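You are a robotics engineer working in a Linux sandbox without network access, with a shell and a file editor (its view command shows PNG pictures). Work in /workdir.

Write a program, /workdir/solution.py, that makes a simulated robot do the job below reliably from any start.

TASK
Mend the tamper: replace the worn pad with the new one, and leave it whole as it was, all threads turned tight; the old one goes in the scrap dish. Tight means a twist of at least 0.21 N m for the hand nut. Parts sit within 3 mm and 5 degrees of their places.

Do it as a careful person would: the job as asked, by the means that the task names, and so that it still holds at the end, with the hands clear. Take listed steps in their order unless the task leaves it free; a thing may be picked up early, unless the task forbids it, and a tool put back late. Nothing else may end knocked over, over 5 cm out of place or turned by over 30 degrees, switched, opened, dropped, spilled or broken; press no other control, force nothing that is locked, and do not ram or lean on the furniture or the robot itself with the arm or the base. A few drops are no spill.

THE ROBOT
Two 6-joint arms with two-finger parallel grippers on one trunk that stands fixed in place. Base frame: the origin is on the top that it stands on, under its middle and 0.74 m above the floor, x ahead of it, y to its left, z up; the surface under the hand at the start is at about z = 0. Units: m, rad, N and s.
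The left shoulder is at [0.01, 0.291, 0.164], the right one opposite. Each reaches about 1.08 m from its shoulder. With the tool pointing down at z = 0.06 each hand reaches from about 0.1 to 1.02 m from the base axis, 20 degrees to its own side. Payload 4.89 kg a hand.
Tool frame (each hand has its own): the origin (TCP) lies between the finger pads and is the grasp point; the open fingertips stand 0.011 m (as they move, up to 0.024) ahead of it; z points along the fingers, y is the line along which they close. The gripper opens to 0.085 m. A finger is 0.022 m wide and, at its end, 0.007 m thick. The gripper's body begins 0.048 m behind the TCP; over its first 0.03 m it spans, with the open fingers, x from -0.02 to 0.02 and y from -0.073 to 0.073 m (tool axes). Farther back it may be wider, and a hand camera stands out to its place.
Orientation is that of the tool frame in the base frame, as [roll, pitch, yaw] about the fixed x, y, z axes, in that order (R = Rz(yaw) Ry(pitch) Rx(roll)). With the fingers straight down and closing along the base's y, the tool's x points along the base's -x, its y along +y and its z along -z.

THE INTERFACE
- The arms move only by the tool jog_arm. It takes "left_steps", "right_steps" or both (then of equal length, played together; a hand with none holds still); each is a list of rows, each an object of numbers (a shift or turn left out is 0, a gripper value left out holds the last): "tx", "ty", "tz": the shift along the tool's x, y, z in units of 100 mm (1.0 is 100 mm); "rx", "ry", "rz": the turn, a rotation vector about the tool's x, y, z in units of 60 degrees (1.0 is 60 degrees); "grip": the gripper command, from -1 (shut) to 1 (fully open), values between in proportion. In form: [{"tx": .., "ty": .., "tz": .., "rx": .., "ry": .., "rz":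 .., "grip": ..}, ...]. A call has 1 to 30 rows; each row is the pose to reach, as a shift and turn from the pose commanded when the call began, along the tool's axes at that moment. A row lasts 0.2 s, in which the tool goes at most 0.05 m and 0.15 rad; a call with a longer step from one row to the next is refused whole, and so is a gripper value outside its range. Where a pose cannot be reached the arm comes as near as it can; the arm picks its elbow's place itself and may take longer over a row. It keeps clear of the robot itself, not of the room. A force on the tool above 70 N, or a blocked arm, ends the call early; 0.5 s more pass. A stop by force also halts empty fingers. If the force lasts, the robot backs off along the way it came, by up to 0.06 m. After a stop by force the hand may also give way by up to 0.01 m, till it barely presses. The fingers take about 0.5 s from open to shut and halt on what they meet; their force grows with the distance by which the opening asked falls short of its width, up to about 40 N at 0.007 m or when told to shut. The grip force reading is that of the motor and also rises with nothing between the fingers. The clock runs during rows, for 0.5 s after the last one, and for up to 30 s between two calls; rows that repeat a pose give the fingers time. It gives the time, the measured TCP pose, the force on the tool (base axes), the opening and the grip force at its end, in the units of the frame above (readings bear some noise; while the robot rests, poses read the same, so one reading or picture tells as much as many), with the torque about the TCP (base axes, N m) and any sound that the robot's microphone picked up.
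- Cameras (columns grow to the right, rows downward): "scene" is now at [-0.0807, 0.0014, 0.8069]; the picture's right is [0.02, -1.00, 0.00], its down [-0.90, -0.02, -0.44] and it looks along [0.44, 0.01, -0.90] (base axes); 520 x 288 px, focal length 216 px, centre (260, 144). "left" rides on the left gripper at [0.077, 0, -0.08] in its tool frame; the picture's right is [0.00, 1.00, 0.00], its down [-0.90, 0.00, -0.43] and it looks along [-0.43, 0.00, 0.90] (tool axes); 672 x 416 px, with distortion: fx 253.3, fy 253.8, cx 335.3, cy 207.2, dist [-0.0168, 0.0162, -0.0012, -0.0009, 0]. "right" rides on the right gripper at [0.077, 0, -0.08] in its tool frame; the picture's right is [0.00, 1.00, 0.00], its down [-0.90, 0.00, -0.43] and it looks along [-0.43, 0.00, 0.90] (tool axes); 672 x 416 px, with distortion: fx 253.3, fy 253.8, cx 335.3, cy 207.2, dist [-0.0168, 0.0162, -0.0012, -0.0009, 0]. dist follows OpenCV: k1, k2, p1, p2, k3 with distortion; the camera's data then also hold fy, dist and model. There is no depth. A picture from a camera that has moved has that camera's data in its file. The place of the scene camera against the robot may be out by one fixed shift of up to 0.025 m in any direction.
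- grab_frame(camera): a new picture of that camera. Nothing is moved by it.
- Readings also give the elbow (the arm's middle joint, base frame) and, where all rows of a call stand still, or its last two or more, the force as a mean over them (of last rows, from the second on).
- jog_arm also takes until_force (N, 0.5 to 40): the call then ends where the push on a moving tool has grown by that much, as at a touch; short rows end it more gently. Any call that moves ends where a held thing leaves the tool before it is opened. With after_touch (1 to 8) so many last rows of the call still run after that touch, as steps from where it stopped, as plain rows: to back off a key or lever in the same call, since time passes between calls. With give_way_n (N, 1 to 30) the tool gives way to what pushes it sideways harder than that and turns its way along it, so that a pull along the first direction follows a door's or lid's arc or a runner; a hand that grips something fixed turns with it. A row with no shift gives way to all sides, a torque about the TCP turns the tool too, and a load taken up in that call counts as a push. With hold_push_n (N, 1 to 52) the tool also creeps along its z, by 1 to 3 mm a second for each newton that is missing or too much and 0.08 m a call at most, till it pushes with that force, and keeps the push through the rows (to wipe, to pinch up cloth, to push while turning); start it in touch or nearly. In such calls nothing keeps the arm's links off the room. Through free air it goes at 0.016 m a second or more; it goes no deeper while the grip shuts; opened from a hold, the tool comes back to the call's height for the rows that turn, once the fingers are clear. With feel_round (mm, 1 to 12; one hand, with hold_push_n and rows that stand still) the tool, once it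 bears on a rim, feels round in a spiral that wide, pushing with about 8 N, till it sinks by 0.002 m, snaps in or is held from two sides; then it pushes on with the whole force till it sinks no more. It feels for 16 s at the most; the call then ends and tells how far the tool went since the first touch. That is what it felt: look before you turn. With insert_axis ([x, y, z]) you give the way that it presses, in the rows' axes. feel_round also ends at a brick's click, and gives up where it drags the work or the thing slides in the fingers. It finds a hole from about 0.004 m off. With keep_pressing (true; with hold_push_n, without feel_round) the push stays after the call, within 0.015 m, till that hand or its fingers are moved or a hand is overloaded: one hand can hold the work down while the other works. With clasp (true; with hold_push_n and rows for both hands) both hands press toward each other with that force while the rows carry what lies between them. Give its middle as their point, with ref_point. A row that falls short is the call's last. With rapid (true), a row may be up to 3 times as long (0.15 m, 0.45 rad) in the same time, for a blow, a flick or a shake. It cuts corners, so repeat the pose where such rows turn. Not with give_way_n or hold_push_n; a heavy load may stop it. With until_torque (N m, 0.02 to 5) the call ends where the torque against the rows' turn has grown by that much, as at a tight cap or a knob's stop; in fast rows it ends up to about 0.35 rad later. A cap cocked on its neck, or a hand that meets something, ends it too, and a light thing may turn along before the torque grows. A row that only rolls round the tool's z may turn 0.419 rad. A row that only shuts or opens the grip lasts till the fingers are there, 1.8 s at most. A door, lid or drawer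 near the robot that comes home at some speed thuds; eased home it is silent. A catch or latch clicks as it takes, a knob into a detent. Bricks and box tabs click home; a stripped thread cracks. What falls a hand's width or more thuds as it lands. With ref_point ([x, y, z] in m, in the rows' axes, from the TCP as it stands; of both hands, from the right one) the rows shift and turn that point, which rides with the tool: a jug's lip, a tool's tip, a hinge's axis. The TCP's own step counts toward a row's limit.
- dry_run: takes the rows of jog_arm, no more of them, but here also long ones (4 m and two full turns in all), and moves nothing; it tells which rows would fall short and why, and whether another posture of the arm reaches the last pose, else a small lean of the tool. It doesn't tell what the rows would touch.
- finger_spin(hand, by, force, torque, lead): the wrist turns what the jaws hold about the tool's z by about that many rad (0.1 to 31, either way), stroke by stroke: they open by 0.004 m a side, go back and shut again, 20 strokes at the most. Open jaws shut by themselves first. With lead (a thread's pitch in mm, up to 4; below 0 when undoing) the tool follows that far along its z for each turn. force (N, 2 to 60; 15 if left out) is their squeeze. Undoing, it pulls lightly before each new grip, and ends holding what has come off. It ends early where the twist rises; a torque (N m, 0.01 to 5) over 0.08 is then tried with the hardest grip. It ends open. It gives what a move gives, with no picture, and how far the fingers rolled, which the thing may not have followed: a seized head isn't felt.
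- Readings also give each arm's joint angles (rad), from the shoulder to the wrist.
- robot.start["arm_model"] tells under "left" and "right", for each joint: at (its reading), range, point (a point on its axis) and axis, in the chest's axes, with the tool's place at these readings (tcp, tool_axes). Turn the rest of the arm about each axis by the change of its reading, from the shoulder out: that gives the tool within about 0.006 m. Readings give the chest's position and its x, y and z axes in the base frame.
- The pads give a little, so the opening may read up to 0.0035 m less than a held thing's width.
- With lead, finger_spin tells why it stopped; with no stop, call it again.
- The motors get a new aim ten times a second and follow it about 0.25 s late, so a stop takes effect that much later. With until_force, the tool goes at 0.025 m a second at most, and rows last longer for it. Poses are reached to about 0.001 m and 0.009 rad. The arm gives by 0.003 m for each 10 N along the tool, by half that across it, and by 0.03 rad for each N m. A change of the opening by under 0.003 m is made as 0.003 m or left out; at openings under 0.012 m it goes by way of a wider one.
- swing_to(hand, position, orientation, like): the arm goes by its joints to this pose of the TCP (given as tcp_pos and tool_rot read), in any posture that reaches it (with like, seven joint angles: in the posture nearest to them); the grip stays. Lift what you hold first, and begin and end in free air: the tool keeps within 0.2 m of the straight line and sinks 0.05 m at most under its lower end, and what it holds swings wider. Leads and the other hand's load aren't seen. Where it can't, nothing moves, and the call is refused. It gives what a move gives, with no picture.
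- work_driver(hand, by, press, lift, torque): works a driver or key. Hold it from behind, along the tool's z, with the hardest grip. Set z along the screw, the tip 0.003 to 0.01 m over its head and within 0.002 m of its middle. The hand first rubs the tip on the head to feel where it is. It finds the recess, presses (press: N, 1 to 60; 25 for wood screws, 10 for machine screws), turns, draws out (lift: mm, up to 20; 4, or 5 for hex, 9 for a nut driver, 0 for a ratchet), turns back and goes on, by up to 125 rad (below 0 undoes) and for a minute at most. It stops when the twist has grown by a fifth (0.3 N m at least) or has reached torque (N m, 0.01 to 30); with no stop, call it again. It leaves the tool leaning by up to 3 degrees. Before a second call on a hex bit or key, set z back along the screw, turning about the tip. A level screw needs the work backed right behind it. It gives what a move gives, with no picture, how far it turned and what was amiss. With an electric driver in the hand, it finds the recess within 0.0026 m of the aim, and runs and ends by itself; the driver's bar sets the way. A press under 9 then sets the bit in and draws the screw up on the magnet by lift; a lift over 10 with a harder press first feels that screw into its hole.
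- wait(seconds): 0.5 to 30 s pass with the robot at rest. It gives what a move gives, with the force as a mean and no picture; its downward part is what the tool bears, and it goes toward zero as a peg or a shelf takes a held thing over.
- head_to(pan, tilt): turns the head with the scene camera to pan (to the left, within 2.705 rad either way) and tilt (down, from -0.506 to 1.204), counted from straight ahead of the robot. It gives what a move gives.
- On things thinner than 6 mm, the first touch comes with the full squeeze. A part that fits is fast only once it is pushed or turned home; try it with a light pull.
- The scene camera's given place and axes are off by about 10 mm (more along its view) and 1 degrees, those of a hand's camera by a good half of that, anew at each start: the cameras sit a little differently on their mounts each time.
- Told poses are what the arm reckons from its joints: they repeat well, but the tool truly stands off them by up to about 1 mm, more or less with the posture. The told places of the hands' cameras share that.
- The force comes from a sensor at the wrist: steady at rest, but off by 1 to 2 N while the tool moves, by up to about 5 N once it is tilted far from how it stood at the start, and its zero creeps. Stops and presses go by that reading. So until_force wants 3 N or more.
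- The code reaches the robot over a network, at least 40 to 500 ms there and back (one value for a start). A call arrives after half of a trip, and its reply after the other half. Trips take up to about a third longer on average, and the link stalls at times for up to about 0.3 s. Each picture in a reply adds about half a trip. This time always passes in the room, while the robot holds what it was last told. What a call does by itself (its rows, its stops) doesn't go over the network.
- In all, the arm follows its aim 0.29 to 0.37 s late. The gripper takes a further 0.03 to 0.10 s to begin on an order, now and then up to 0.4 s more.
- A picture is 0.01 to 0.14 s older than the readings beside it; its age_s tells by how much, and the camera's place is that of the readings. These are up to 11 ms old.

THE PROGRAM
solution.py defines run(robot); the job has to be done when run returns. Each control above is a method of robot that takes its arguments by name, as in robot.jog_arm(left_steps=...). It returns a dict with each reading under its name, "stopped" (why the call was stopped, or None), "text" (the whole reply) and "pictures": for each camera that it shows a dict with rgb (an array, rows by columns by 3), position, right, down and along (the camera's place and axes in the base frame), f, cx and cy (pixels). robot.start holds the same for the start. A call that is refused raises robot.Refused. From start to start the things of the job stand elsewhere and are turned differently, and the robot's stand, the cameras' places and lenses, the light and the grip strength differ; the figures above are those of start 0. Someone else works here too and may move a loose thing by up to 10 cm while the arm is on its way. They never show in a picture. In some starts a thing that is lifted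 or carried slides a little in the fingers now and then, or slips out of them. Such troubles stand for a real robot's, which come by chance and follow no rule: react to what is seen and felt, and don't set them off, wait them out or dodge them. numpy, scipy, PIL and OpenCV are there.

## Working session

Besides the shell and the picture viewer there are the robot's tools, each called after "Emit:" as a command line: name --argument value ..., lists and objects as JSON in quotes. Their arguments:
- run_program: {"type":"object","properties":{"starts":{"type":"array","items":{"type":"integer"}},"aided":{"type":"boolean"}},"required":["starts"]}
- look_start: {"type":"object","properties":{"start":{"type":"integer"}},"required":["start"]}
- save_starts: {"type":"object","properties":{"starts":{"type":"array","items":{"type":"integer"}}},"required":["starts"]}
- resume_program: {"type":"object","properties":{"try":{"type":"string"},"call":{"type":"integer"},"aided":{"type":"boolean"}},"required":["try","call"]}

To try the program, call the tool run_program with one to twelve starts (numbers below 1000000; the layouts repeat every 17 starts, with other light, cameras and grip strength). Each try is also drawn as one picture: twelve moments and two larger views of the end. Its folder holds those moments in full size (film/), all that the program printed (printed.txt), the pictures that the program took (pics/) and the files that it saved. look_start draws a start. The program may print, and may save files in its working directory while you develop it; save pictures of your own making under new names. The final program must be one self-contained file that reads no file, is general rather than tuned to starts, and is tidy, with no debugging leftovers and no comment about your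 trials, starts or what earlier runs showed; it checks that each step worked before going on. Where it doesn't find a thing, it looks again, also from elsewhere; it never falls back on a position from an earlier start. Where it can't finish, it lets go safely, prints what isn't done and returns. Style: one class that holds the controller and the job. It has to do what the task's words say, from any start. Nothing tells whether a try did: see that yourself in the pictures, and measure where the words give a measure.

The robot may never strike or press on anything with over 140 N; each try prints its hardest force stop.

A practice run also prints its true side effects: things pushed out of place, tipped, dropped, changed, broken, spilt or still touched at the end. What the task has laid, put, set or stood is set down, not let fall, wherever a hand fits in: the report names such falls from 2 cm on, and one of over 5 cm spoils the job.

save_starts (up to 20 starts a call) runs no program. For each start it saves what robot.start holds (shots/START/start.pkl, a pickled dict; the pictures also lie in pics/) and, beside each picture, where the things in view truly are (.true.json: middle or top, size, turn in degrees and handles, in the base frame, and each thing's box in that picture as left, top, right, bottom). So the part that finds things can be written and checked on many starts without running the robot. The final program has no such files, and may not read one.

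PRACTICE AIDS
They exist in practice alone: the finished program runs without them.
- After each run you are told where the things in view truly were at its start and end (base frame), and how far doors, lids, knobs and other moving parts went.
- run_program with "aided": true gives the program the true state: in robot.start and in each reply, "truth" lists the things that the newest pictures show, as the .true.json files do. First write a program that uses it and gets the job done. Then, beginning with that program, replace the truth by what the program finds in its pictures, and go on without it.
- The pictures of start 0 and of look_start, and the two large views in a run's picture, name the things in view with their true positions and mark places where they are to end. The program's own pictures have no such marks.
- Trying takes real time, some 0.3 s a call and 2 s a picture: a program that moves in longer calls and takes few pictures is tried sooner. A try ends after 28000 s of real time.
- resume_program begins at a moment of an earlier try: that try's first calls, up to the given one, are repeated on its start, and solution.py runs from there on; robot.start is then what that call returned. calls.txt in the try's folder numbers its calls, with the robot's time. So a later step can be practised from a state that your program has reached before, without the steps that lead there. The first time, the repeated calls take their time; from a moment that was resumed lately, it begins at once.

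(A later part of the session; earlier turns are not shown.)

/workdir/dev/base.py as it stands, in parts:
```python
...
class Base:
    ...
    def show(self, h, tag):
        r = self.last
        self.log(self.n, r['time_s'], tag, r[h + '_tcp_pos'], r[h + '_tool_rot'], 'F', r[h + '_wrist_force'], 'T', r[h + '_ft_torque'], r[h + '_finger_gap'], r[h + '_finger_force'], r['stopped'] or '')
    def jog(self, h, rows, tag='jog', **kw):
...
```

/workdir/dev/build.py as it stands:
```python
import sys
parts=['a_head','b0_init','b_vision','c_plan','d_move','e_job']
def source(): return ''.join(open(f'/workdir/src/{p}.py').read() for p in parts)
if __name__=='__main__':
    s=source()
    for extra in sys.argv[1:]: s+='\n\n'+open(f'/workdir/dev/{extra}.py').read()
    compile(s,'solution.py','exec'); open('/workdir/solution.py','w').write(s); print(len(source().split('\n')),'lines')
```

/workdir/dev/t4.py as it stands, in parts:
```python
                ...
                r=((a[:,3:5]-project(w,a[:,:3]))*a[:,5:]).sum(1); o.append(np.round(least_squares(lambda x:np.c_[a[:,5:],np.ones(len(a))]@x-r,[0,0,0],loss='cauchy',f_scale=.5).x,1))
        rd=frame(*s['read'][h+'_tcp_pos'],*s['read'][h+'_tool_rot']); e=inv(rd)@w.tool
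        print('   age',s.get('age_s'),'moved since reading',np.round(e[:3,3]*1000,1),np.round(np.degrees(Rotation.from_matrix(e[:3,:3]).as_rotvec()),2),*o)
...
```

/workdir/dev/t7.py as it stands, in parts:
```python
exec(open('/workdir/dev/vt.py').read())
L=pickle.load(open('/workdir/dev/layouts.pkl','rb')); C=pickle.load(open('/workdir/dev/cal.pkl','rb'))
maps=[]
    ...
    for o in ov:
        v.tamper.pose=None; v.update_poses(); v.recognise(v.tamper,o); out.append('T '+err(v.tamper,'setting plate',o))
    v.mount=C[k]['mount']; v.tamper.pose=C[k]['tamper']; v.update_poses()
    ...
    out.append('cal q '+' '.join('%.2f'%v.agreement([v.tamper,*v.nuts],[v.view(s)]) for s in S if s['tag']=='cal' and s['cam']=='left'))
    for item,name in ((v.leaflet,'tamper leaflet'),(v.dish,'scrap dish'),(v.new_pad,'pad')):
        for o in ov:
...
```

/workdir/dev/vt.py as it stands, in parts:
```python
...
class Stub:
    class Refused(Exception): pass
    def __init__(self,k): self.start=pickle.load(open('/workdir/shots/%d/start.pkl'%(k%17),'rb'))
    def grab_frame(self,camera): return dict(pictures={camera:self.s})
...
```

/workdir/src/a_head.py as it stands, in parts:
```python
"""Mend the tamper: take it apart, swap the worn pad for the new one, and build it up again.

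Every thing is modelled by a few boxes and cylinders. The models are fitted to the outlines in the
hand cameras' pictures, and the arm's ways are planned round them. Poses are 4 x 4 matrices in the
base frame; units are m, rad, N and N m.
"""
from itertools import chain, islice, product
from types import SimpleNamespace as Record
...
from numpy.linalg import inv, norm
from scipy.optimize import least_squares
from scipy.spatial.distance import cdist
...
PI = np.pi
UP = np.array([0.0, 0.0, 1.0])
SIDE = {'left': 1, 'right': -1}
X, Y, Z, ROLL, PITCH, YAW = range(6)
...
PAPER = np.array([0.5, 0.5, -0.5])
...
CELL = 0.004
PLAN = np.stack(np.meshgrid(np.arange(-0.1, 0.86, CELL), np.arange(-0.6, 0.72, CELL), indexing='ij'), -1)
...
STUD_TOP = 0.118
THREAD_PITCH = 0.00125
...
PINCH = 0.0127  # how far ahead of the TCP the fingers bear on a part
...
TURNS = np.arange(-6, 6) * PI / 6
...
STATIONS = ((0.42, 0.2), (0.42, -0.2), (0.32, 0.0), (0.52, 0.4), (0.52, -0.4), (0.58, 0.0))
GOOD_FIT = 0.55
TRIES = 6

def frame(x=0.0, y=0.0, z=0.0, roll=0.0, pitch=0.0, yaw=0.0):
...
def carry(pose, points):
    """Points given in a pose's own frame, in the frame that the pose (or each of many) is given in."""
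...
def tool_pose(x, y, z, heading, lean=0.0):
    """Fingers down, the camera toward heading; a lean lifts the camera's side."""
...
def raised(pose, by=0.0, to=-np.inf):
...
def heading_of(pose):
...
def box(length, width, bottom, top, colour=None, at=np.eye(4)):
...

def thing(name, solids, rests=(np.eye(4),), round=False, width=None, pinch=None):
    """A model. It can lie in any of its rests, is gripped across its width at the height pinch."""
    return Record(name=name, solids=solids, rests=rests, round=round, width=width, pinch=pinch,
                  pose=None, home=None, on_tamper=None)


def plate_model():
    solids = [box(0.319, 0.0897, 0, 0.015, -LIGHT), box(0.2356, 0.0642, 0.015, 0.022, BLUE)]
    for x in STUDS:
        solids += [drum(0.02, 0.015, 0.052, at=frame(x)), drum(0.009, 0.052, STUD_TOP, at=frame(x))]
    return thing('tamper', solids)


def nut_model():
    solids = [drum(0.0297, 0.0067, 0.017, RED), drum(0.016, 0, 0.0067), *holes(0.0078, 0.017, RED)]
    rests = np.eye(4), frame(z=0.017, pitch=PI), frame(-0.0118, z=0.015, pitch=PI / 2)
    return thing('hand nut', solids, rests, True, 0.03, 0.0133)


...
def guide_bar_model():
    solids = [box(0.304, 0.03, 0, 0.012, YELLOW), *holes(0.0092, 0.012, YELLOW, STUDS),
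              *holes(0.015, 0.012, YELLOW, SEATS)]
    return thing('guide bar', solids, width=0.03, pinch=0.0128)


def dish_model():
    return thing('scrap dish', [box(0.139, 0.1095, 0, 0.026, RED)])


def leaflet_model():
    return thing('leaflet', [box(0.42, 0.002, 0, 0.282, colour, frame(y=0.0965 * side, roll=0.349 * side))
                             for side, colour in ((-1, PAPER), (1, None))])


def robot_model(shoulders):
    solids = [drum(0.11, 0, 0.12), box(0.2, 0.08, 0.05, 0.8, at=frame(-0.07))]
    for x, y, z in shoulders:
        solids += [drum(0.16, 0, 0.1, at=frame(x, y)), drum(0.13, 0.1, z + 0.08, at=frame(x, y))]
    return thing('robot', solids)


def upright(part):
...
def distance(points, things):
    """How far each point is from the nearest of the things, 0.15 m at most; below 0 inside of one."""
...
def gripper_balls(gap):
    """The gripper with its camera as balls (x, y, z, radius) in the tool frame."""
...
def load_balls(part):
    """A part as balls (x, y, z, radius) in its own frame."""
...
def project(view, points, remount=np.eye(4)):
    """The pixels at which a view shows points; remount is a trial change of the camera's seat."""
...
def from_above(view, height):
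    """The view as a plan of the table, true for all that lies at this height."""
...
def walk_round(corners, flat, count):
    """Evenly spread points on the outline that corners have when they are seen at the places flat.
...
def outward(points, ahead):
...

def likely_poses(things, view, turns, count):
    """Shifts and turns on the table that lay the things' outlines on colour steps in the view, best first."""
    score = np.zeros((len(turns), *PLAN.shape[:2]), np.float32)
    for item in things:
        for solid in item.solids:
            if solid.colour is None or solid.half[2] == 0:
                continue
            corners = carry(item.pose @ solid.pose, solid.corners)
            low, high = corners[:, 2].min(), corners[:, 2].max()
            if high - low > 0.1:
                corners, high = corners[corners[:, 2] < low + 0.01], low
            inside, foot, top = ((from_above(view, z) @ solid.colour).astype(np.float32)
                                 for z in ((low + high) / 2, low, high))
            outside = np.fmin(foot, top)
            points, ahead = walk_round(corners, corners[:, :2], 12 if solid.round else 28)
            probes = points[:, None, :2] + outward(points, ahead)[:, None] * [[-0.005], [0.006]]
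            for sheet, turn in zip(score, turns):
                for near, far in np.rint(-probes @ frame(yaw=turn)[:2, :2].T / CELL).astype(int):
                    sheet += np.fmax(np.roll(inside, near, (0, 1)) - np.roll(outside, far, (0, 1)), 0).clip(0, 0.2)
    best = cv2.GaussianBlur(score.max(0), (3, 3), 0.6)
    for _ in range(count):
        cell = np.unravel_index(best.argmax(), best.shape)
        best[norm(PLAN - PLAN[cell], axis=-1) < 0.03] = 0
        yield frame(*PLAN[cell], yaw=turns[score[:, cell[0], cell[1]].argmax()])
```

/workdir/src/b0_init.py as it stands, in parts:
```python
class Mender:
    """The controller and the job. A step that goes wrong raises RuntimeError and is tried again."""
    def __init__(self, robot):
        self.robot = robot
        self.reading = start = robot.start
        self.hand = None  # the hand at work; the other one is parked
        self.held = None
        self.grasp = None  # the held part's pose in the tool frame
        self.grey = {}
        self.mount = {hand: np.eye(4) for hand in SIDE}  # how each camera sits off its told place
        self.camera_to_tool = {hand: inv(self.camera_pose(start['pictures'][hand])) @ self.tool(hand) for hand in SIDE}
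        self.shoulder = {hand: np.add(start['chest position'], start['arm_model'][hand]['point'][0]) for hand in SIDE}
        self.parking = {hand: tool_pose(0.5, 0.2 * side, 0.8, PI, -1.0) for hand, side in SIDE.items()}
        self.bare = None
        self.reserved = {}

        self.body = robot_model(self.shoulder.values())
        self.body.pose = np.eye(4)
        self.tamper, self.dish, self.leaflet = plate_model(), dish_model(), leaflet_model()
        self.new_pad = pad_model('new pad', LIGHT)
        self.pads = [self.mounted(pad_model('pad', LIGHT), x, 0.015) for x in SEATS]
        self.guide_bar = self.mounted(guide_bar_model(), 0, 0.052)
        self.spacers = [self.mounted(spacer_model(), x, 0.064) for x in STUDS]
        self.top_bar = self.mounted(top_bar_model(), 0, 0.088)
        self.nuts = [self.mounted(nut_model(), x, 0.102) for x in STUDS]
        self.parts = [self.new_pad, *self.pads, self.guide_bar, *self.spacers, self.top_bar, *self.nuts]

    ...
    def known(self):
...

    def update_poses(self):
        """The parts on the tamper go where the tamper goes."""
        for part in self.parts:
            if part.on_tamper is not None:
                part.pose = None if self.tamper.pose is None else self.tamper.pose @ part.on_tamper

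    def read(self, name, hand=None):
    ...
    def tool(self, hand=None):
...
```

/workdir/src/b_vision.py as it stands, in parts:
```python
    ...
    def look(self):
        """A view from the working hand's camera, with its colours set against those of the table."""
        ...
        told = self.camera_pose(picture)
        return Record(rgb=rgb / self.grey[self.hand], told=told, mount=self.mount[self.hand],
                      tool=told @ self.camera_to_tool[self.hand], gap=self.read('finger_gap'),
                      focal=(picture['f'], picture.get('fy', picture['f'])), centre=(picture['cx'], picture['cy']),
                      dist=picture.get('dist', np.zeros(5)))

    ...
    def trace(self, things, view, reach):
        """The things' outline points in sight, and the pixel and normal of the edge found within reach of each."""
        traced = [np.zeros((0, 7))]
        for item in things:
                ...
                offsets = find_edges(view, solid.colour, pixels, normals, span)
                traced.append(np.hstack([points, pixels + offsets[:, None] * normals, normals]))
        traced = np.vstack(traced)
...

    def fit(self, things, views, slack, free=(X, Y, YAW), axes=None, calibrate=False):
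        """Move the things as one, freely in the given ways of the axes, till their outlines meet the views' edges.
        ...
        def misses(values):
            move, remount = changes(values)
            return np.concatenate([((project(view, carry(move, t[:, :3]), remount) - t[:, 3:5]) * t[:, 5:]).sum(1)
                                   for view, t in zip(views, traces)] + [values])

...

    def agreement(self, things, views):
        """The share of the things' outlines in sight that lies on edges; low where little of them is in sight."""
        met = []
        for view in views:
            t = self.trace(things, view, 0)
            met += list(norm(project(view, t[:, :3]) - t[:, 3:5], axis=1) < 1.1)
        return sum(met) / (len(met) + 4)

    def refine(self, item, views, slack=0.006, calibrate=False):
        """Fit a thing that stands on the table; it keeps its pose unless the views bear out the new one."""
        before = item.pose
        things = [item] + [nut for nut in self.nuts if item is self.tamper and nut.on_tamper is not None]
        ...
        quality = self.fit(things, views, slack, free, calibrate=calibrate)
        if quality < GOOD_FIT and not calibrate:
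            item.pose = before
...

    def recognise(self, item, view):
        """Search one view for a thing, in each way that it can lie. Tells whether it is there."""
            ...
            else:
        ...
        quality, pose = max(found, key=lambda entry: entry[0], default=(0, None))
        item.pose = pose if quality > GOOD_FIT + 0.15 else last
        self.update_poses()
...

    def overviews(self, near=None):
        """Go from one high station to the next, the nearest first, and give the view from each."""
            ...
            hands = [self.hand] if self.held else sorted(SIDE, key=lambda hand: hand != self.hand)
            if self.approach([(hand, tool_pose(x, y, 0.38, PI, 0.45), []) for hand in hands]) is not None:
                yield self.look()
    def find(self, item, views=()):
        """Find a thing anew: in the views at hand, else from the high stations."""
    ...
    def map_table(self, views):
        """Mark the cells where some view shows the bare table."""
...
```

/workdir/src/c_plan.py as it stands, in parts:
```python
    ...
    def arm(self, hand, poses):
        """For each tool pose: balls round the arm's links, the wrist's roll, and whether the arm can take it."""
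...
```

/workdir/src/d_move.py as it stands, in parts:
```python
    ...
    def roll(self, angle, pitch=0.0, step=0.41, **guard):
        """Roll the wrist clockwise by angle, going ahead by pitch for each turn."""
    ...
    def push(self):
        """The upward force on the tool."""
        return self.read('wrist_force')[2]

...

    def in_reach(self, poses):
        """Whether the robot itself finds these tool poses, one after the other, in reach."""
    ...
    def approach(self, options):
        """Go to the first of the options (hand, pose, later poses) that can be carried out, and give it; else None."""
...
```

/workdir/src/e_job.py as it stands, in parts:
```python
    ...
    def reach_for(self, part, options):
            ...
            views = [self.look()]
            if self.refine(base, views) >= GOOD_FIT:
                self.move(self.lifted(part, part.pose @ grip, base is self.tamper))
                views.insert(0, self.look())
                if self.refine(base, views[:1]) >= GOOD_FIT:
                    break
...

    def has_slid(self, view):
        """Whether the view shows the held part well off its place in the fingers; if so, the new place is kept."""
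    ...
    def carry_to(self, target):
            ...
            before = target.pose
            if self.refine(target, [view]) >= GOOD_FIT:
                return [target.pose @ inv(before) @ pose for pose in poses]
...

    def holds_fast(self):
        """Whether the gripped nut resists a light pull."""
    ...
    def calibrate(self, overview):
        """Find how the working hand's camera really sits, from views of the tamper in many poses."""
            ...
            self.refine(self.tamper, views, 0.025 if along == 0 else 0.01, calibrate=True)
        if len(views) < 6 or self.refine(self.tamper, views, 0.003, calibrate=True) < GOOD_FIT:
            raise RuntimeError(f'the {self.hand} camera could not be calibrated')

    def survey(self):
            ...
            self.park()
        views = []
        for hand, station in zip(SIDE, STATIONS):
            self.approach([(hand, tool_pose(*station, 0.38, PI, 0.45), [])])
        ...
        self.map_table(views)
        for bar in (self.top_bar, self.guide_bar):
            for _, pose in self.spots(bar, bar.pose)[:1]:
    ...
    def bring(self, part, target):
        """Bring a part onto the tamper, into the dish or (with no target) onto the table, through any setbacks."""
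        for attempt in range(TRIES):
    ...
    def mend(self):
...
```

View /workdir/v/m.png

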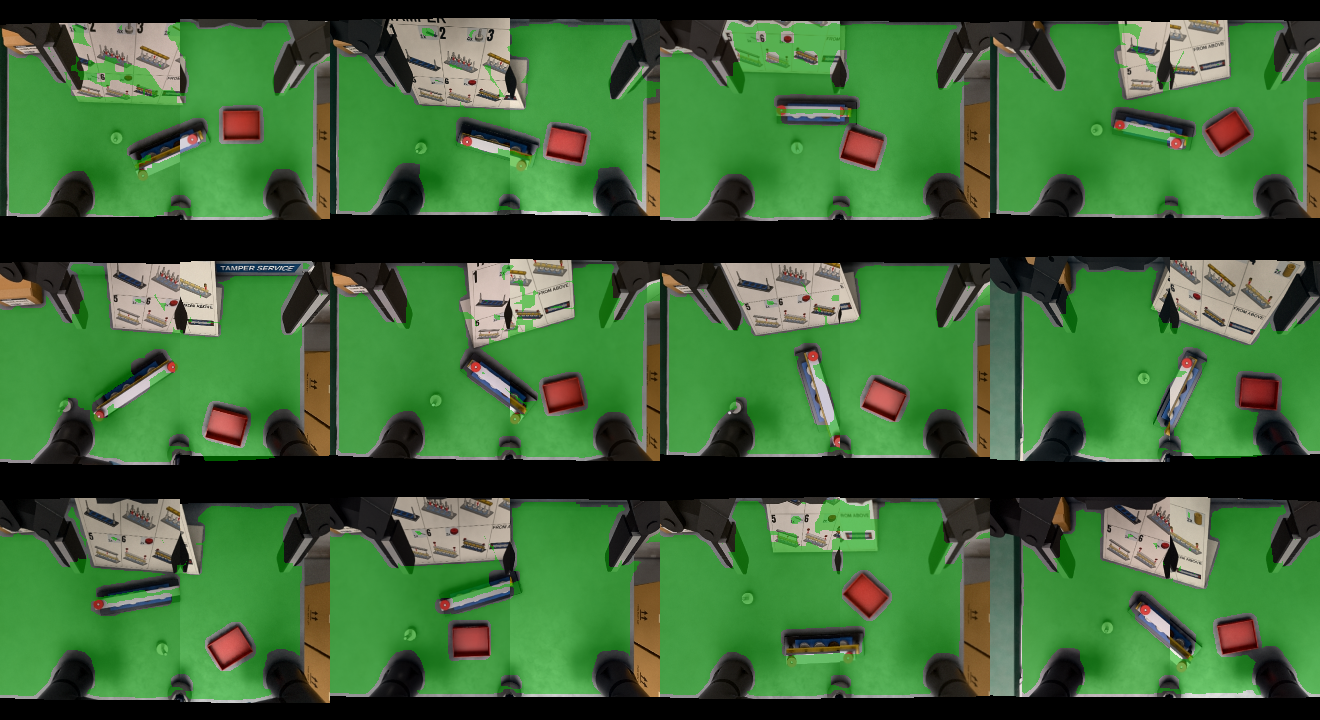

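```bash
cd /workdir && python3 - <<'EOF'
p='src/a_head.py'; s=open(p).read()
a=s.index("def leaflet_model"); b=s.index("def robot_model")
s=s[:a]+'''def leaflet_model():
    return thing('leaflet', [box(0.42, 0.002, 0, 0.305, PAPER, frame(y=-0.096, roll=-0.518)),
                             box(0.42, 0.002, 0, 0.268, at=frame(y=0.096, roll=0.152))], good_fit=0.35)


'''+s[b:]
s=s.replace('''def thing(name, solids, rests=(np.eye(4),), round=False, width=None, pinch=None):''','''def thing(name, solids, rests=(np.eye(4),), round=False, width=None, pinch=None, good_fit=0.55):''')
s=s.replace('''round=round, width=width, pinch=pinch,
                  pose''','''round=round, width=width, pinch=pinch,
                  good_fit=good_fit, pose''')
a=s.index("def likely_poses")
s=s[:a]+'''def likely_poses(things, view, turns, count):
    """Shifts and turns on the table that lay the things' outlines on colour steps in the view, best first."""
    plan_at = cache(lambda centimetres: from_above(view, centimetres / 100))
    score = np.zeros((len(turns), *PLAN.shape[:2]), np.float32)
    for item in things:
        for solid in item.solids:
            if solid.colour is None or solid.half[2] == 0:
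                continue
            corners = carry(item.pose @ solid.pose, solid.corners)
            points, ahead = walk_round(corners, corners[:, :2], 12 if solid.round else 28)
            probes = points[:, None, :2] + outward(points, ahead)[:, None] * [[-0.005], [0.006]]
            for point, probe in zip(points, probes):
                low, high = corners[:, 2].min(), corners[:, 2].max()
                if high - low > 0.1:
                    low = high = point[2]
                inside, foot, top = (plan_at(round(z * 100)) @ solid.colour.astype(np.float32)
                                     for z in ((low + high) / 2, low, high))
                outside = np.fmin(foot, top)
                for sheet, turn in zip(score, turns):
                    near, far = np.rint(-probe @ frame(yaw=turn)[:2, :2].T / CELL).astype(int)
                    sheet += np.fmax(np.roll(inside, near, (0, 1)) - np.roll(outside, far, (0, 1)), 0).clip(0, 0.2)
    best = cv2.GaussianBlur(score.max(0), (3, 3), 0.6)
    for _ in range(count):
        cell = np.unravel_index(best.argmax(), best.shape)
        best[norm(PLAN - PLAN[cell], axis=-1) < 0.03] = 0
        yield frame(*PLAN[cell], yaw=turns[score[:, cell[0], cell[1]].argmax()])


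'''
s=s.replace("from itertools","from functools import cache\nfrom itertools").replace("from scipy.optimize","from scipy.linalg import eigvalsh\nfrom scipy.optimize")
s=s.replace("return thing('tamper', solids)","return thing('tamper', solids, good_fit=0.35)")
open(p,'w').write(s)

p='src/b_vision.py'; s=open(p).read()
s=s.replace('''        """The things' outline points in sight, and the pixel and normal of the edge found within reach of each."""
        traced = [np.zeros((0, 7))]''','''        """The things' outline points in sight: place, pixel and normal of the edge found within reach, direction."""
        traced = [np.zeros((0, 10))]''')
s=s.replace('''traced.append(np.hstack([points, pixels + offsets[:, None] * normals, normals]))''','''directions = (ahead - points) / norm(ahead - points, axis=1, keepdims=True)
                traced.append(np.hstack([points, pixels + offsets[:, None] * normals, normals, directions]))''')
s=s.replace("* t[:, 5:]).sum(1)","* t[:, 5:7]).sum(1)")
a=s.index("    def agreement"); b=s.index("    def refine")
s=s[:a]+'''    def agreement(self, things, views):
        """The share of the things' outlines in sight that lies on edges, in the direction where that is least."""
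        in_sight, met = 2 * np.eye(2), np.zeros((2, 2))
        for view in views:
            t = self.trace(things, view, 0)
            on_edge = norm(project(view, t[:, :3]) - t[:, 3:5], axis=1) < 1.1
            in_sight += t[:, 7:9].T @ t[:, 7:9]
            met += t[on_edge, 7:9].T @ t[on_edge, 7:9]
        return eigvalsh(met, in_sight)[0]

'''+s[b:]
s=s.replace("if quality < GOOD_FIT and not calibrate:","if quality < item.good_fit and not calibrate:")
s=s.replace("if quality > GOOD_FIT + 0.15 else last","if quality > item.good_fit + 0.1 else last")
open(p,'w').write(s)
EOF
sed -i "s/out.append('cal q '.*/out.append('cal q '+' '.join('%.2f'%v.refine(v.tamper,[v.view(s)]) for s in S if s['tag']=='cal' and s['cam']=='left'))/" dev/t7.py
time python3 dev/t7.py
```

```text
1 | T 6/0.9 q0.52 | T 15/-0.3 q0.44 | cal q 0.59 0.83 0.81 0.91 0.89 0.88 0.78 0.65 | leaf 2/-0.2 q0.39 | leaf 3/-0.0 q0.39 | scra 1/-0.2 q0.97 | scra 1/-0.1 q0.91 | new  1/0.0 q0.84 | new  2/0.0 q0.90
2 | T 14/1.1 q0.39 | T 8/-0.2 q0.54 | cal q 0.69 0.82 0.81 0.83 0.83 0.87 0.83 0.65 | leaf 3/0.1 q0.57 | leaf 1/0.3 q0.57 | scra 0/-0.5 q0.97 | scra 0/-0.3 q0.93 | new  3/0.0 q0.83 | new  0/0.0 q0.88
3 | T 9/-0.4 q0.76 | T 4/-0.2 q0.76 | cal q 0.47 0.80 0.66 0.79 0.79 0.80 0.78 0.66 | leaf NONE | leaf NONE | scra 1/-0.1 q0.74 | scra 1/-0.2 q0.95 | new  2/0.0 q0.85 | new  1/0.0 q0.90
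5 | T 4/0.5 q0.65 | T 13/0.9 q0.43 | cal q 0.49 0.78 0.74 0.80 0.79 0.66 0.79 0.67 | leaf 1/1.0 q0.54 | leaf 1/-0.5 q0.84 | scra 1/0.1 q0.93 | scra 1/0.0 q0.91 | new  NONE | new  1/0.0 q0.90
6 | T 6/-0.9 q0.51 | T 17/-1.2 q0.68 | cal q 0.56 0.86 0.74 0.93 0.92 0.85 0.80 0.71 | leaf 1/-0.2 q0.55 | leaf 1/-0.7 q0.74 | scra 0/0.0 q0.96 | scra 1/0.0 q0.63 | new  NONE | new  1/0.0 q0.85
7 | T 6/0.2 q0.91 | T 6/0.1 q0.53 | cal q 0.51 0.86 0.74 0.88 0.82 0.78 0.87 0.66 | leaf 2/0.3 q0.60 | leaf 2/-0.6 q0.86 | scra 1/0.1 q0.95 | scra 3/0.2 q0.94 | new  3/0.0 q0.83 | new  0/0.0 q0.88
8 | T 7/0.0 q0.47 | T 10/0.2 q0.23 | cal q 0.83 0.85 0.97 0.80 0.79 0.91 0.96 0.84 | leaf 2/-0.6 q0.76 | leaf 1/-0.5 q0.75 | scra 2/-0.2 q0.76 | scra 1/0.1 q0.92 | new  NONE | new  1/0.0 q0.86
9 | T 11/1.0 q0.13 | T NONE | cal q 0.92 0.74 0.98 0.74 0.92 0.95 0.88 0.91 | leaf 5/-0.3 q0.66 | leaf NONE | scra 4/-0.7 q0.96 | scra 2/-0.6 q0.93 | new  3/0.0 q0.87 | new  2/0.0 q0.89
10 | T 6/-0.1 q0.73 | T 3/-0.0 q0.62 | cal q 0.48 0.80 0.74 0.81 0.81 0.80 0.81 0.67 | leaf 1/0.4 q0.66 | leaf 3/0.5 q0.53 | scra 2/-0.0 q0.92 | scra 2/0.1 q0.92 | new  1/0.0 q0.78 | new  1/0.0 q0.86
12 | T 3/-0.2 q0.85 | T 5/-0.2 q0.80 | cal q 0.50 0.79 0.75 0.84 0.84 0.79 0.81 0.65 | leaf NONE | leaf NONE | scra 1/-0.2 q0.55 | scra 0/0.2 q0.68 | new  1/0.0 q0.74 | new  1/0.0 q0.87
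13 | T 8/-0.8 q0.68 | T 2/-0.9 q0.86 | cal q 0.64 0.81 0.87 0.87 0.84 0.74 0.81 0.66 | leaf NONE | leaf NONE | scra 2/-0.1 q0.76 | scra 2/0.0 q0.94 | new  2/0.0 q0.82 | new  1/0.0 q0.89
15 | T 12/-0.5 q0.47 | T 9/-0.8 q0.62 | cal q 0.79 0.91 0.95 0.90 0.92 0.96 0.91 0.69 | leaf 1/-0.6 q0.87 | leaf 1/-1.1 q0.66 | scra 2/-0.4 q0.68 | scra 2/0.1 q0.94 | new  3/0.0 q0.85 | new  1/0.0 q0.90
real	1m21.279s
user	1m19.502s
sys	0m0.203s
```

```bash
cd /workdir && python3 - <<'EOF'
p='src/b_vision.py'; s=open(p).read()
a=s.index("    def refine"); b=s.index("    def overviews")
s=s[:a]+'''    def with_nuts(self, item):
        return [item] + [nut for nut in self.nuts if item is self.tamper and nut.on_tamper is not None]

    def refine(self, item, views, slack=0.006, calibrate=False):
        """Fit a thing that stands on the table; it keeps its pose unless the views bear out the new one."""
        before = item.pose
        free = (X, Y) if item.round and upright(item) else (X, Y, YAW)
        quality = self.fit(self.with_nuts(item), views, slack, free, calibrate=calibrate)
        if quality < item.good_fit and not calibrate:
            self.put(item, before)
        return quality

    def recognise(self, item, view):
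        """Search one view for a thing, in each way that it can lie. Tells whether it is there."""
        last, mount = item.pose, view.mount.copy()
        others = [other for other in self.known() if other is not item and other.on_tamper is None]
        middle = -PI / 2 if last is None else heading_of(last)
        found = []
        for rest in item.rests:
            self.put(item, rest)
            if item.round:
                turns = [0.0] if abs(rest[2, 2]) > 0.95 else TURNS
            else:
                turns = middle + np.arange(-30, 30) * PI / 60
            for place in list(likely_poses(self.with_nuts(item), view, turns, 5)):
                self.put(item, place @ rest)
                if distance(carry(item.pose, item.solids[0].pose[None, :3, 3]), others)[0] > 0.004:
                    quality = self.refine(item, [view], 0.012, calibrate=not view.calibrated)
                    found.append((quality + 0.1 * upright(item), item.pose))
                    view.mount[:] = mount
        quality, pose = max(found, key=lambda entry: entry[0], default=(0, None))
        self.put(item, pose if quality > item.good_fit + 0.2 else last)
        return item.pose is not last

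'''+s[b:]
s=s.replace("told=told, mount=self.mount[self.hand],\n","told=told, mount=self.mount[self.hand],\n                      calibrated=self.hand in self.calibrated,\n")
s=s.replace('''            for item in things:
                item.pose = move @ item.pose
            views[0].mount[:] = views[0].mount @ remount
            self.update_poses()
''','''            self.put(things[0], move @ things[0].pose)
            views[0].mount[:] = views[0].mount @ remount
''')
open(p,'w').write(s)
p='src/b0_init.py'; s=open(p).read()
s=s.replace("        self.camera_to_tool =","        self.calibrated = set()\n        self.camera_to_tool =")
s=s.replace('''    def update_poses(self):
        """The parts on the tamper go where the tamper goes."""
''','''    def put(self, item, pose):
        """Note where a thing is. The parts on the tamper go where the tamper goes."""
        item.pose = pose
        self.update_poses()

    def update_poses(self):
''')
open(p,'w').write(s)
p='src/e_job.py'; s=open(p).read()
s=s.replace("self.refine(base, views) >= GOOD_FIT","self.refine(base, views) >= base.good_fit").replace("self.refine(base, views[:1]) >= GOOD_FIT","self.refine(base, views[:1]) >= base.good_fit").replace("self.refine(target, [view]) >= GOOD_FIT","self.refine(target, [view]) >= target.good_fit")
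s=s.replace('''0.003, calibrate=True) < GOOD_FIT:
            raise RuntimeError(f'the {self.hand} camera could not be calibrated')
''','''0.003, calibrate=True) < 0.55:
            raise RuntimeError(f'the {self.hand} camera could not be calibrated')
        self.calibrated.add(self.hand)
        for view in views:
            view.calibrated = True
        return views
''')
a=s.index("        views = []\n        for hand, station"); b=s.index("        for bar in (self.top_bar")
s=s[:a]+'''        overviews, views = [], []
        for hand, station in zip(SIDE, STATIONS):
            self.approach([(hand, tool_pose(*station, 0.38, PI, 0.45), [])])
            overviews.append(self.look())
            if self.tamper.pose is None:
                self.find(self.tamper, overviews)
            views += self.calibrate(overviews[-1])
            if self.leaflet.pose is None:
                self.find(self.leaflet, views)
        self.refine(self.leaflet, views, 0.01)
        for item in (self.dish, self.new_pad):
            self.find(item, overviews)
        self.map_table(overviews)
'''+s[b:]
open(p,'w').write(s)
p='src/a_head.py'; s=open(p).read()
s=s.replace("GOOD_FIT = 0.55\n","")
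open(p,'w').write(s)
EOF
cat > dev/mock.py <<'EOF'
"""offline mock of the robot: kinematic, with a ray-cast picture. python3 dev/mock.py LAYOUT [seed] [trouble]"""
import sys,pickle,time,copy,os,traceback
os.environ['OMP_NUM_THREADS']='1'; os.environ['OPENBLAS_NUM_THREADS']='1'
sys.path.insert(0,'/workdir/dev')
import build
open('/tmp/sol_%d.py'%os.getpid(),'w').write(build.source())
exec(compile(build.source(),'/tmp/sol_%d.py'%os.getpid(),'exec'))
cv2.setNumThreads(1)
LAY=pickle.load(open('/workdir/dev/layouts.pkl','rb'))
TABLE=np.array([125,125,128.])
PAINT={'tamper':[(35,35,40),(40,80,160),(150,150,155)],'hand nut':[(200,40,40)]*2+[(110,110,115)],'spacer':[(200,165,50)]+[(40,30,10)],
 'pad':[(215,212,205),(100,98,92),(170,168,160)],'worn pad':[(120,80,35),(70,45,20),(130,85,35)],'top bar':[(195,195,200),(110,110,114),(40,40,40)],
 'guide bar':[(215,180,50),(60,55,50)],'scrap dish':[(190,45,40)],'leaflet':[(205,198,180)],'robot':[(35,35,40)]}
PAINT['new pad']=PAINT['pad']
class Mock:
    class Refused(Exception): pass
    def __init__(s,k,seed=0,trouble=''):
        s.rng=np.random.default_rng(seed*100+k); s.trouble=trouble
        s.start=pickle.load(open('/workdir/shots/%d/start.pkl'%k,'rb'))
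        s.w=w=Mender(s); g=lambda n:[t for t in LAY[k] if t['name']==n]
        tp=lambda t:frame(*t['centre'][:2],yaw=np.radians(t['yaw']))
        w.put(w.tamper,tp(g('setting plate')[0])); w.leaflet.pose=tp(g('tamper leaflet')[0])
        w.new_pad.pose=tp([t for t in g('pad') if t['centre'][2]<.04][0])
        w.dish.pose=tp(g('scrap dish')[0]) if g('scrap dish') else frame(.3,-.25)
        w.pads[2].name='worn pad'; w.new_pad.home=w.pads[2].home
        for n in w.nuts: n.turns=0.
        s.tool={h:w.tool(h) for h in SIDE}; s.gap={h:.085 for h in SIDE}; s.held={h:None for h in SIDE}; s.grasp={}; s.force=0.
        s.mount={h:frame(*s.rng.normal(0,.005,3),*s.rng.normal(0,.007,3)) for h in SIDE}
        s.t=0.; s.calls=0; s.pics=0; s.notes=[]; s.rays={}; s.frames=[]
    def note(s,*a):
        m=' '.join(map(str,a))
        if not s.notes or s.notes[-1]!=m: s.notes.append(m); print('   [mock %.0f]'%s.t,m,flush=True)
    def reply(s,stopped=None):
        r=dict(stopped=stopped,text='',time_s=s.t,pictures={})
        for h in SIDE:
            r[h+'_tcp_pos']=list(np.round(s.tool[h][:3,3],4)); r[h+'_tool_rot']=list(np.round(Rotation.from_matrix(s.tool[h][:3,:3]).as_euler('xyz'),3))
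            r[h+'_finger_gap']=s.gap[h]; r[h+'_wrist_force']=[0,0,s.force]; r[h+'_ft_torque']=[0,0,0]; r[h+'_finger_force']=0
        return r
    def reachable(s,h,a,b):
        A=s.w.arm(h,np.array([a,b])); wrist=b[:3,3]-.242*b[:3,2]
        return abs(A.roll[1])<3.054 and abs(A.roll[1]-A.roll[0])<PI and norm((wrist-s.w.shoulder[h])[:2])>.19
    def poses(s,h,rows):
        if not 1<=len(rows)<=30: raise s.Refused('1 to 30 rows')
        out=[]
        for r in rows:
            d=np.eye(4); d[:3,3]=[r.get(k,0)/10 for k in('tx','ty','tz')]; d[:3,:3]=Rotation.from_rotvec([r.get(k,0)*PI/3 for k in('rx','ry','rz')]).as_matrix()
            p=s.tool[h]@d; e=np.round(Rotation.from_matrix(p[:3,:3]).as_euler('xyz')*360/PI)*PI/360
            out.append(frame(*np.round(p[:3,3],3),*e))
        return out
    def dry_run(s,left_steps=None,right_steps=None):
        h='left' if left_steps else 'right'; P=[s.tool[h]]+s.poses(h,left_steps or right_steps); s.t+=.3
        return dict(text='every row is in reach' if all(s.reachable(h,a,b) for a,b in zip(P,P[1:])) else 'row would fall short')
    def support(s,p):
        """lowest z of the part's origin where it is now"""
        w=s.w; loc=inv(w.tamper.pose)@p.pose
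        if p.pose[2,2]<.95: return min(p.rests,key=lambda r:abs(r[2,2]-p.pose[2,2]))[2,3] if p.round else 0,None
        homes=[q.home for q in w.parts if q.home is not None and q.name.split()[-1]==p.name.split()[-1] and (q is p or q.on_tamper is None)]
        for hm in homes:
            ends=np.array([[0,0,0.]]) if p.round else np.array([[-.135,0,0],[.135,0,0]])
            off=min(norm((carry(loc,ends*sg)-carry(hm,ends))[:,:2],axis=1).max() for sg in(1,-1))
            if off<.0022: return hm[2,3]+(.008 if 'nut' in p.name else 0),hm
            if off<.012: return (.022 if 'pad' in p.name else STUD_TOP),None
        d=inv(w.dish.pose)@p.pose
        if abs(d[0,3])<.06 and abs(d[1,3])<.045: return .004,None
        return 0.,None
    def release(s,h,slip=False):
        p=s.held[h]; s.held[h]=None
        if getattr(p,'turns',9)<6.5: return
        z,hm=s.support(p); fall=p.pose[2,3]-z
        if fall>.02: s.note('FALL' if not slip else 'slip',p.name,round(fall,3))
        if hm is not None: p.on_tamper=raised(hm,z-hm[2,3]); s.w.update_poses(); return
        if slip:
            rest=p.rests[s.rng.integers(len(p.rests))] if s.rng.random()<.4 else p.rests[0]
            for _ in range(200):
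                p.pose=frame(*(s.tool[h][:2,3]+s.rng.normal(0,.01+_*.001,2)),yaw=heading_of(p.pose)+s.rng.normal(0,.1))@rest
                b=load_balls(p)
                if (distance(carry(p.pose,b[:,:3]),[t for t in s.w.known() if t is not p])-b[:,3]).min()>.002: break
            s.note('lands',np.round(p.pose[:3,3],3),round(p.pose[2,2],2)); return
        if z>.01: s.note('LEFT ON TOP',p.name)
        rest=min(p.rests,key=lambda r:abs(r[2,2]-p.pose[2,2])); hd=heading_of(p.pose) if abs(rest[2,2])>.95 else np.arctan2(p.pose[1,2],p.pose[0,2])
        p.pose=frame(*p.pose[:2,3],z if rest[2,2]>.95 else 0,yaw=hd)@rest
    def grip(s,h,gap):
        p=s.held[h]
        if p is not None:
            if gap>p.width: s.release(h); s.gap[h]=gap
            return
        for p in s.w.parts:
            loc=inv(s.tool[h])@p.pose; c=carry(loc,p.pinch*UP[None])[0]
            if not p.round: c[0]=0 if abs(c[0])<.14 else 1
            if gap<p.width<s.gap[h]+.001 and abs(c[0])<.011 and abs(c[1])<(s.gap[h]-p.width)/2+.002 and -.012<c[2]<.026:
                s.gap[h]=p.width; s.held[h]=p
                if getattr(p,'turns',9)>=6.5: loc=frame(y=-c[1])@loc; p.on_tamper=None
                s.grasp[h]=loc; s.z0=s.tool[h][2,3]-p.pose[2,3]; return
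        s.gap[h]=gap
    def jog_arm(s,left_steps=None,right_steps=None,until_force=None,until_torque=None,hold_push_n=None,feel_round=None,insert_axis=None,**kw):
        h='left' if left_steps else 'right'; rows=left_steps or right_steps; P=s.poses(h,rows); s.calls+=1; s.t+=.8; w=s.w
        prev=np.zeros(6)
        for a,b,r in zip([s.tool[h]]+P,P,rows):
            d=inv(a)@b; rv=Rotation.from_matrix(d[:3,:3]).as_rotvec()
            if norm(d[:3,3])>.0505 or norm(rv)>(.43 if norm(rv[:2])<.02 else .152): raise s.Refused('step too long %.3f %.3f'%(norm(d[:3,3]),norm(rv)))
        if feel_round and s.held[h] is not None:
            p=s.held[h]; s.t+=5; keep=p.pose
            for dx,dy in sorted(product(range(-4,5),repeat=2),key=norm):
                p.pose=frame(dx/1000,dy/1000)@keep
                if s.support(p)[1] is not None: s.tool[h]=frame(dx/1000,dy/1000,-.003)@s.tool[h]; s.note('felt',dx,dy); break
            p.pose=s.tool[h]@s.grasp[h]; return s.reply('felt')
        for b,r in zip(P,rows):
            a=s.tool[h]; s.t+=.2
            if not s.reachable(h,a,b): s.note('FELL SHORT'); break
            if 'grip' in r: s.grip(h,(r['grip']+1)*.0425); s.t+=.5
            p=s.held[h]; s.tool[h]=b; s.force=0.
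            if p is not None:
                turn=heading_of(inv(a)@b)
                if 'nut' in p.name and p.turns>=6.5 and turn>.01:
                    z,hm=s.support(p)
                    if hm is not None and p.pose[2,3]<z+.0015: p.turns=6.499; p.home=hm; s.z0=a[2,3]-z
                if getattr(p,'turns',9)<6.5:
                    p.turns=max(p.turns-turn/2/PI,-.08); p.on_tamper=raised(p.home,max(p.turns,0)*THREAD_PITCH); w.update_poses()
                    s.force=-2750*(b[2,3]-s.z0-p.pose[2,3])
                    if abs(s.force)>25: s.note('NUT FORCE',round(s.force))
                    if p.turns>=6.5: p.on_tamper=None; s.grasp[h]=inv(b)@p.pose
                    if until_force and abs(s.force)>until_force: return s.reply('force')
                    if until_torque and turn>0 and (.04-p.turns)*5>until_torque: return s.reply('torque')
                    continue
                p.pose=b@s.grasp[h]; z,hm=s.support(p)
                if p.pose[2,3]<z-.0012 and a[2,3]>b[2,3]:
                    s.tool[h]=raised(b,z-.001-p.pose[2,3]); p.pose=s.tool[h]@s.grasp[h]; s.force=5.
                    if not until_force: s.note('PRESSED',p.name)
                    return s.reply('force')
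                if p.pose[2,3]>z+.01 and not np.allclose(a,b):
                    if 's' in s.trouble and s.rng.random()<.004: s.release(h,True); s.gap[h]=0.; p=None
                    elif 'l' in s.trouble and s.rng.random()<.004:
                        s.grasp[h]=frame(z=PINCH)@frame(s.rng.normal(0,.003),0,abs(s.rng.normal(0,.003)),pitch=s.rng.normal(0,.06))@frame(z=-PINCH)@s.grasp[h]; s.note('slide',p.name)
            elif 'm' in s.trouble and s.rng.random()<.01 and b[2,3]>.18:
                q=min([q for q in w.parts+[w.dish] if q.on_tamper is None and q.name!='worn pad'],key=lambda q:norm(q.pose[:2,3]-b[:2,3])); keep=q.pose
                if q is not w.dish or w.pads[2].on_tamper is not None:
                  for _ in range(50):
                    an=s.rng.random()*7; q.pose=frame(*(s.rng.uniform(.03,.1)*np.array([np.cos(an),np.sin(an)])))@keep@frame(yaw=s.rng.normal(0,.2)*(keep[2,2]>.95)); bl=load_balls(q)
                    if (distance(carry(q.pose,bl[:,:3]),[t for t in w.known() if t is not q])-bl[:,3]).min()>.01: s.note('moved',q.name,np.round(q.pose[:2,3]-keep[:2,3],3)); break
                  else: q.pose=keep
            B=gripper_balls(s.gap[h]); C=carry(b,B[:,:3]); R=B[:,3]; A=w.arm(h,b[None])
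            for t in w.known():
                if t is p: continue
                d=(distance(C,[t])-R).min()
                if t is not w.body: d=min(d,(distance(A.centres[0],[t])-A.radii).min())
                if p is not None and (t.on_tamper is None and t not in(w.tamper,w.dish) or norm((inv(w.tamper.pose)@p.pose)[1,3])>.004 and t is not w.dish):
                    L=load_balls(p); d=min(d,(distance(carry(p.pose,L[:,:3]),[t])-L[:,3]).min())
                if d<-.003:
                    s.note('HIT',t.name)
                    if until_force: return s.reply('force')
        return s.reply()
    def grab_frame(s,camera):
        h=camera; pic=dict(s.start['pictures'][h]); told=s.tool[h]@inv(s.w.camera_to_tool[h]); s.t+=.4; s.pics+=1
        pic.update(position=told[:3,3],right=told[:3,0],down=told[:3,1],along=told[:3,2])
        cam=told@s.mount[h]; H,W=pic['rgb'].shape[:2]; K=np.array([[pic['f'],0,pic['cx']],[0,pic['fy'],pic['cy']],[0,0,1]]); S=2
        if h not in s.rays:
            u=(np.stack(np.meshgrid(np.arange(W*S),np.arange(H*S)),-1)+.5)/S-.5
            s.rays[h]=np.dstack([cv2.undistortPoints(u.reshape(-1,1,2),K,np.array(pic['dist'],float)).reshape(H*S,W*S,2),np.ones((H*S,W*S))]).astype(np.float32)
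        D=s.rays[h]@cam[:3,:3].T.astype(np.float32); o=cam[:3,3]
        with np.errstate(all='ignore'):
            zb=np.where(D[...,2]<-1e-3,-o[2]/D[...,2],9).astype(np.float32); im=np.empty(D.shape,np.float32); im[:]=TABLE
            im[(o[1]+zb*D[...,1]<-.55)|(o[0]+zb*D[...,0]>.85)]=(170,120,60)
            view=Record(told=told,mount=s.mount[h],dist=pic['dist'],focal=(pic['f'],pic['fy']),centre=(pic['cx'],pic['cy']))
            g=s.gap[h]; tip=.024-.013*(g/.085)**2.2
            F=Record(name='robot',pose=s.tool[h],solids=[box(.021,.007,tip-.04,tip,at=frame(y=sd*(g/2+.0035))) for sd in(-1,1)]+[box(.022,.02,tip-.08,tip-.036,at=frame(y=sd*(g/2+.016))) for sd in(-1,1)])
            for t in s.w.known()+[F]:
                for i,so in enumerate(t.solids):
                    col=PAINT[t.name][min(i,len(PAINT[t.name])-1)]; T=t.pose@so.pose; px=project(view,carry(T,so.corners))*S
                    if np.isnan(px).all(): continue
                    x0,y0,x1,y1=(0,0,W*S,H*S) if np.isnan(px).any() else (*(px.min(0)-8).clip(0,9999).astype(int),*(px.max(0)+8).clip(0,9999).astype(int))
                    d=D[y0:y1,x0:x1]@T[:3,:3].astype(np.float32)
                    if d.size==0: continue
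                    q=(T[:3,:3].T@(o-T[:3,3])).astype(np.float32); hf=(so.half+[0,0,1e-4 if so.half[2]==0 else 3e-5 if so.half[2]<1e-4 else 0]).astype(np.float32)
                    t1,t2=(-hf-q)/d,(hf-q)/d; lo,hi=np.minimum(t1,t2),np.maximum(t1,t2)
                    if so.round:
                        a=d[...,0]**2+d[...,1]**2; b=d[...,0]*q[0]+d[...,1]*q[1]; r=np.sqrt(b*b-a*(q[0]**2+q[1]**2-hf[0]**2))
                        n,f=np.maximum((-b-r)/a,lo[...,2]),np.minimum((-b+r)/a,hi[...,2])
                    else: n,f=np.maximum(np.maximum(lo[...,0],lo[...,1]),lo[...,2]),np.minimum(np.minimum(hi[...,0],hi[...,1]),hi[...,2])
                    m=(n<=f)&(n>0)&(n<zb[y0:y1,x0:x1]); zb[y0:y1,x0:x1][m]=n[m]; im[y0:y1,x0:x1][m]=col
        im=cv2.GaussianBlur(cv2.resize(im,(W,H),interpolation=cv2.INTER_AREA),(3,3),.6)
        pic['rgb']=(im+s.rng.normal(0,1.5,im.shape)).clip(0,255).astype(np.uint8); s.frames=s.frames[-5:]+[pic['rgb']]
        r=s.reply(); r['pictures']={h:pic}; return r
    def verdict(s):
        w=s.w; bad=[p.name for p in w.parts if p.name!='worn pad' and p.on_tamper is None]+['loose nut' for n in w.nuts if n.turns>0]
        if norm((inv(w.dish.pose)@w.pads[2].pose)[:2,3])>.06: bad.append('worn not in dish')
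        return bad+[n for n in s.notes if n[:2].isupper()]
if __name__=='__main__':
    exec(open('/workdir/dev/trace.py').read())
    for k in sys.argv[1].split(','):
        t0=time.time(); m=Mock(int(k),int(sys.argv[2]) if len(sys.argv)>2 else 0,sys.argv[3] if len(sys.argv)>3 else '')
        log=open('/tmp/mock_%s.log'%k,'w'); M=traced(m,log)
        try: M.mend()
        except Exception: traceback.print_exc(limit=-4)
        print('LAYOUT',k,m.verdict() or 'OK','sim %.0f s, %d calls, %d pics, real %.0f s'%(m.t,m.calls,m.pics,time.time()-t0),'setbacks',M.setbacks,flush=True)
        from PIL import Image
        Image.fromarray(np.vstack([np.hstack(m.frames[:2]),np.hstack(m.frames[2:4]),np.hstack(m.frames[4:6])])[::-1,::-1]).save('/workdir/v/mock.png')
EOF
cat > dev/trace.py <<'EOF'
def traced(robot, log):
    """A Mender that writes its steps to a log."""
    def short(a):
        if isinstance(a, Record): return getattr(a, 'name', 'view')
        if isinstance(a, np.ndarray) and a.shape == (4, 4):
            return '<%.4f %.4f %.4f h%.1f t%.1f>' % (*a[:3, 3], np.degrees(heading_of(a)), np.degrees(np.arccos(min(abs(a[2, 2]), 1))))
        if isinstance(a, (float, np.floating)): return '%.4g' % a
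        if isinstance(a, (list, tuple)): return '[%d]' % len(a) if len(a) > 2 else '[%s]' % ' '.join(map(short, a))
        return str(a)[:24]
    class Traced(Mender):
        depth = 0
        setbacks = []
        def say(self, *a): print('%6.1f' % self.reading['time_s'], ' ' * self.depth + ' '.join(map(str, a)), file=log, flush=True)
    def wrap(name):
        inner = getattr(Mender, name)
        brief = name in ('refine', 'recognise', 'in_reach', 'holds_fast', 'has_slid', 'roll', 'rise', 'set_gap', 'settle', 'move', 'agreement')
        def method(self, *a, **kw):
            head = '%s(%s)' % (name, ', '.join([*map(short, a), *('%s=%s' % (k, short(v)) for k, v in kw.items())]))
            quiet = getattr(self, 'quiet', False)
            if not brief and not quiet: self.say(head)
            self.depth += 1; self.quiet = quiet or brief
            try:
                out = inner(self, *a, **kw)
            except Exception as e:
                if not hasattr(e, 'seen'):
                    e.seen = True; self.say('!!', head, repr(e)); self.setbacks.append('%.0f %s' % (self.reading['time_s'], str(e)[:70]))
                raise
            finally:
                self.depth -= 1; self.quiet = quiet
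            if quiet: return out
            if name in ('refine', 'recognise', 'find'): self.say(head, '->', short(out), short(a[0].pose))
            elif name in ('roll', 'rise', 'set_gap', 'settle', 'move', 'approach', 'holds_fast'):
                self.say(head if brief else '..', '->', short(out), self.hand, short(self.tool()) if self.hand else '', *(('F', self.read('wrist_force'), 'T', self.read('ft_torque')[2], 'g', self.read('finger_gap')) if self.hand else ()))
            elif brief: self.say(head, '->', short(out), short(self.grasp) if name == 'has_slid' else '')
            return out
        setattr(Traced, name, method)
    for name in ('survey calibrate find refine recognise approach in_reach park bring pick reach_for lift carry_to lay_down put_on press_home unscrew screw_on '
                 'holds_fast has_slid roll rise set_gap settle move recover withdraw worn_pad inspect').split():
        if hasattr(Mender, name): wrap(name)
    Traced.setbacks = []
    return Traced(robot)
EOF
timeout 550 python3 dev/mock.py 3; tail -30 /tmp/mock_3.log
```

```text
Stopped: the place for the top bar could not be measured. Not done: build the tamper up.
LAYOUT 3 ['top bar', 'hand nut', 'hand nut', 'loose nut', 'loose nut'] sim 1119 s, 413 calls, 150 pics, real 118 s setbacks ['706 the place for the top bar could not be measured', '785 the place for the top bar could not be measured', '865 the place for the top bar could not be measured', '944 the place for the top bar could not be measured', '1023 the place for the top bar could not be measured', '1102 the place for the top bar could not be measured', '1102 the place for the top bar could not be measured']
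1093.2     recognise(tamper, view) -> True <0.4060 0.0881 0.0000 h-91.0 t0.0>
1093.2    find(tamper, [view]) -> None <0.4060 0.0881 0.0000 h-91.0 t0.0>
1093.2    approach(<generator object Mender)
1093.2     in_reach([16]) -> True 
1097.7    .. -> [<0.4060 0.0881 0.1620 h89.0 t0.0> <0.4060 0.0881 0.1140 h89.0 t0.0>] left <0.4660 0.0870 0.1620 h89.0 t0.0> F [0, 0, 0.0] T 0 g 0.03
1097.7    has_slid(view) -> False <-0.0000 -0.0000 0.0260 h180.0 t0.0>
1097.7    refine(tamper, [view]) -> 1.171e-17 <0.4060 0.0881 0.0000 h-91.0 t0.0>
1097.7    find(tamper, [view])
1097.7     recognise(tamper, view) -> False <0.4060 0.0881 0.0000 h-91.0 t0.0>
1097.7     approach([[3]])
1097.7      in_reach([14]) -> True 
1102.2     .. -> [] left <0.4200 0.2000 0.3800 h-180.0 t26.0> F [0, 0, 0.0] T 0 g 0.03
1102.2     recognise(tamper, view) -> True <0.4060 0.0881 0.0000 h-91.0 t0.0>
1102.2    find(tamper, [view]) -> None <0.4060 0.0881 0.0000 h-91.0 t0.0>
1102.2    !! carry_to(tamper) RuntimeError('the place for the top bar could not be measured')
1102.2  !! bring(top bar, tamper) RuntimeError(RuntimeError('the place for the top bar could not be measured'))
1102.2 withdraw()
1102.2  recover()
1103.8   rise(0.01, 0.01, until_force=30) -> False left <0.4200 0.2000 0.3900 h-180.0 t26.0> F [0, 0, 0.0] T 0 g 0.03
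1103.8   lay_down()
1103.8    carry_to(None)
1103.8     approach(<generator object Mender)
1103.8      in_reach([11]) -> True 
1106.9     .. -> [<0.3560 0.3360 0.0860 h-180.0 t0.0> <0.3560 0.3360 0.0260 h-180.0 t0.0>] left <0.3560 0.3360 0.0860 h180.0 t0.0> F [0, 0, 0.0] T 0 g 0.03
1106.9     has_slid(view) -> False <-0.0000 -0.0000 0.0260 h180.0 t0.0>
1108.5    move(<0.3560 0.3360 0.0460 h-180.0 t0.0>) -> False left <0.3560 0.3360 0.0460 h-180.0 t0.0> F [0, 0, 0.0] T 0 g 0.03
1110.9    rise(-0.023, 0.003, until_force=6) -> True left <0.3560 0.3360 0.0250 h-180.0 t0.0> F [0, 0, 5.0] T 0 g 0.03
1112.4    set_gap(0.048) -> None left <0.3560 0.3360 0.0250 h-180.0 t0.0> F [0, 0, 0.0] T 0 g 0.048
1113.8    rise(0.06) -> False left <0.3560 0.3360 0.0850 h-180.0 t0.0> F [0, 0, 0.0] T 0 g 0.048
1113.8  park()
```

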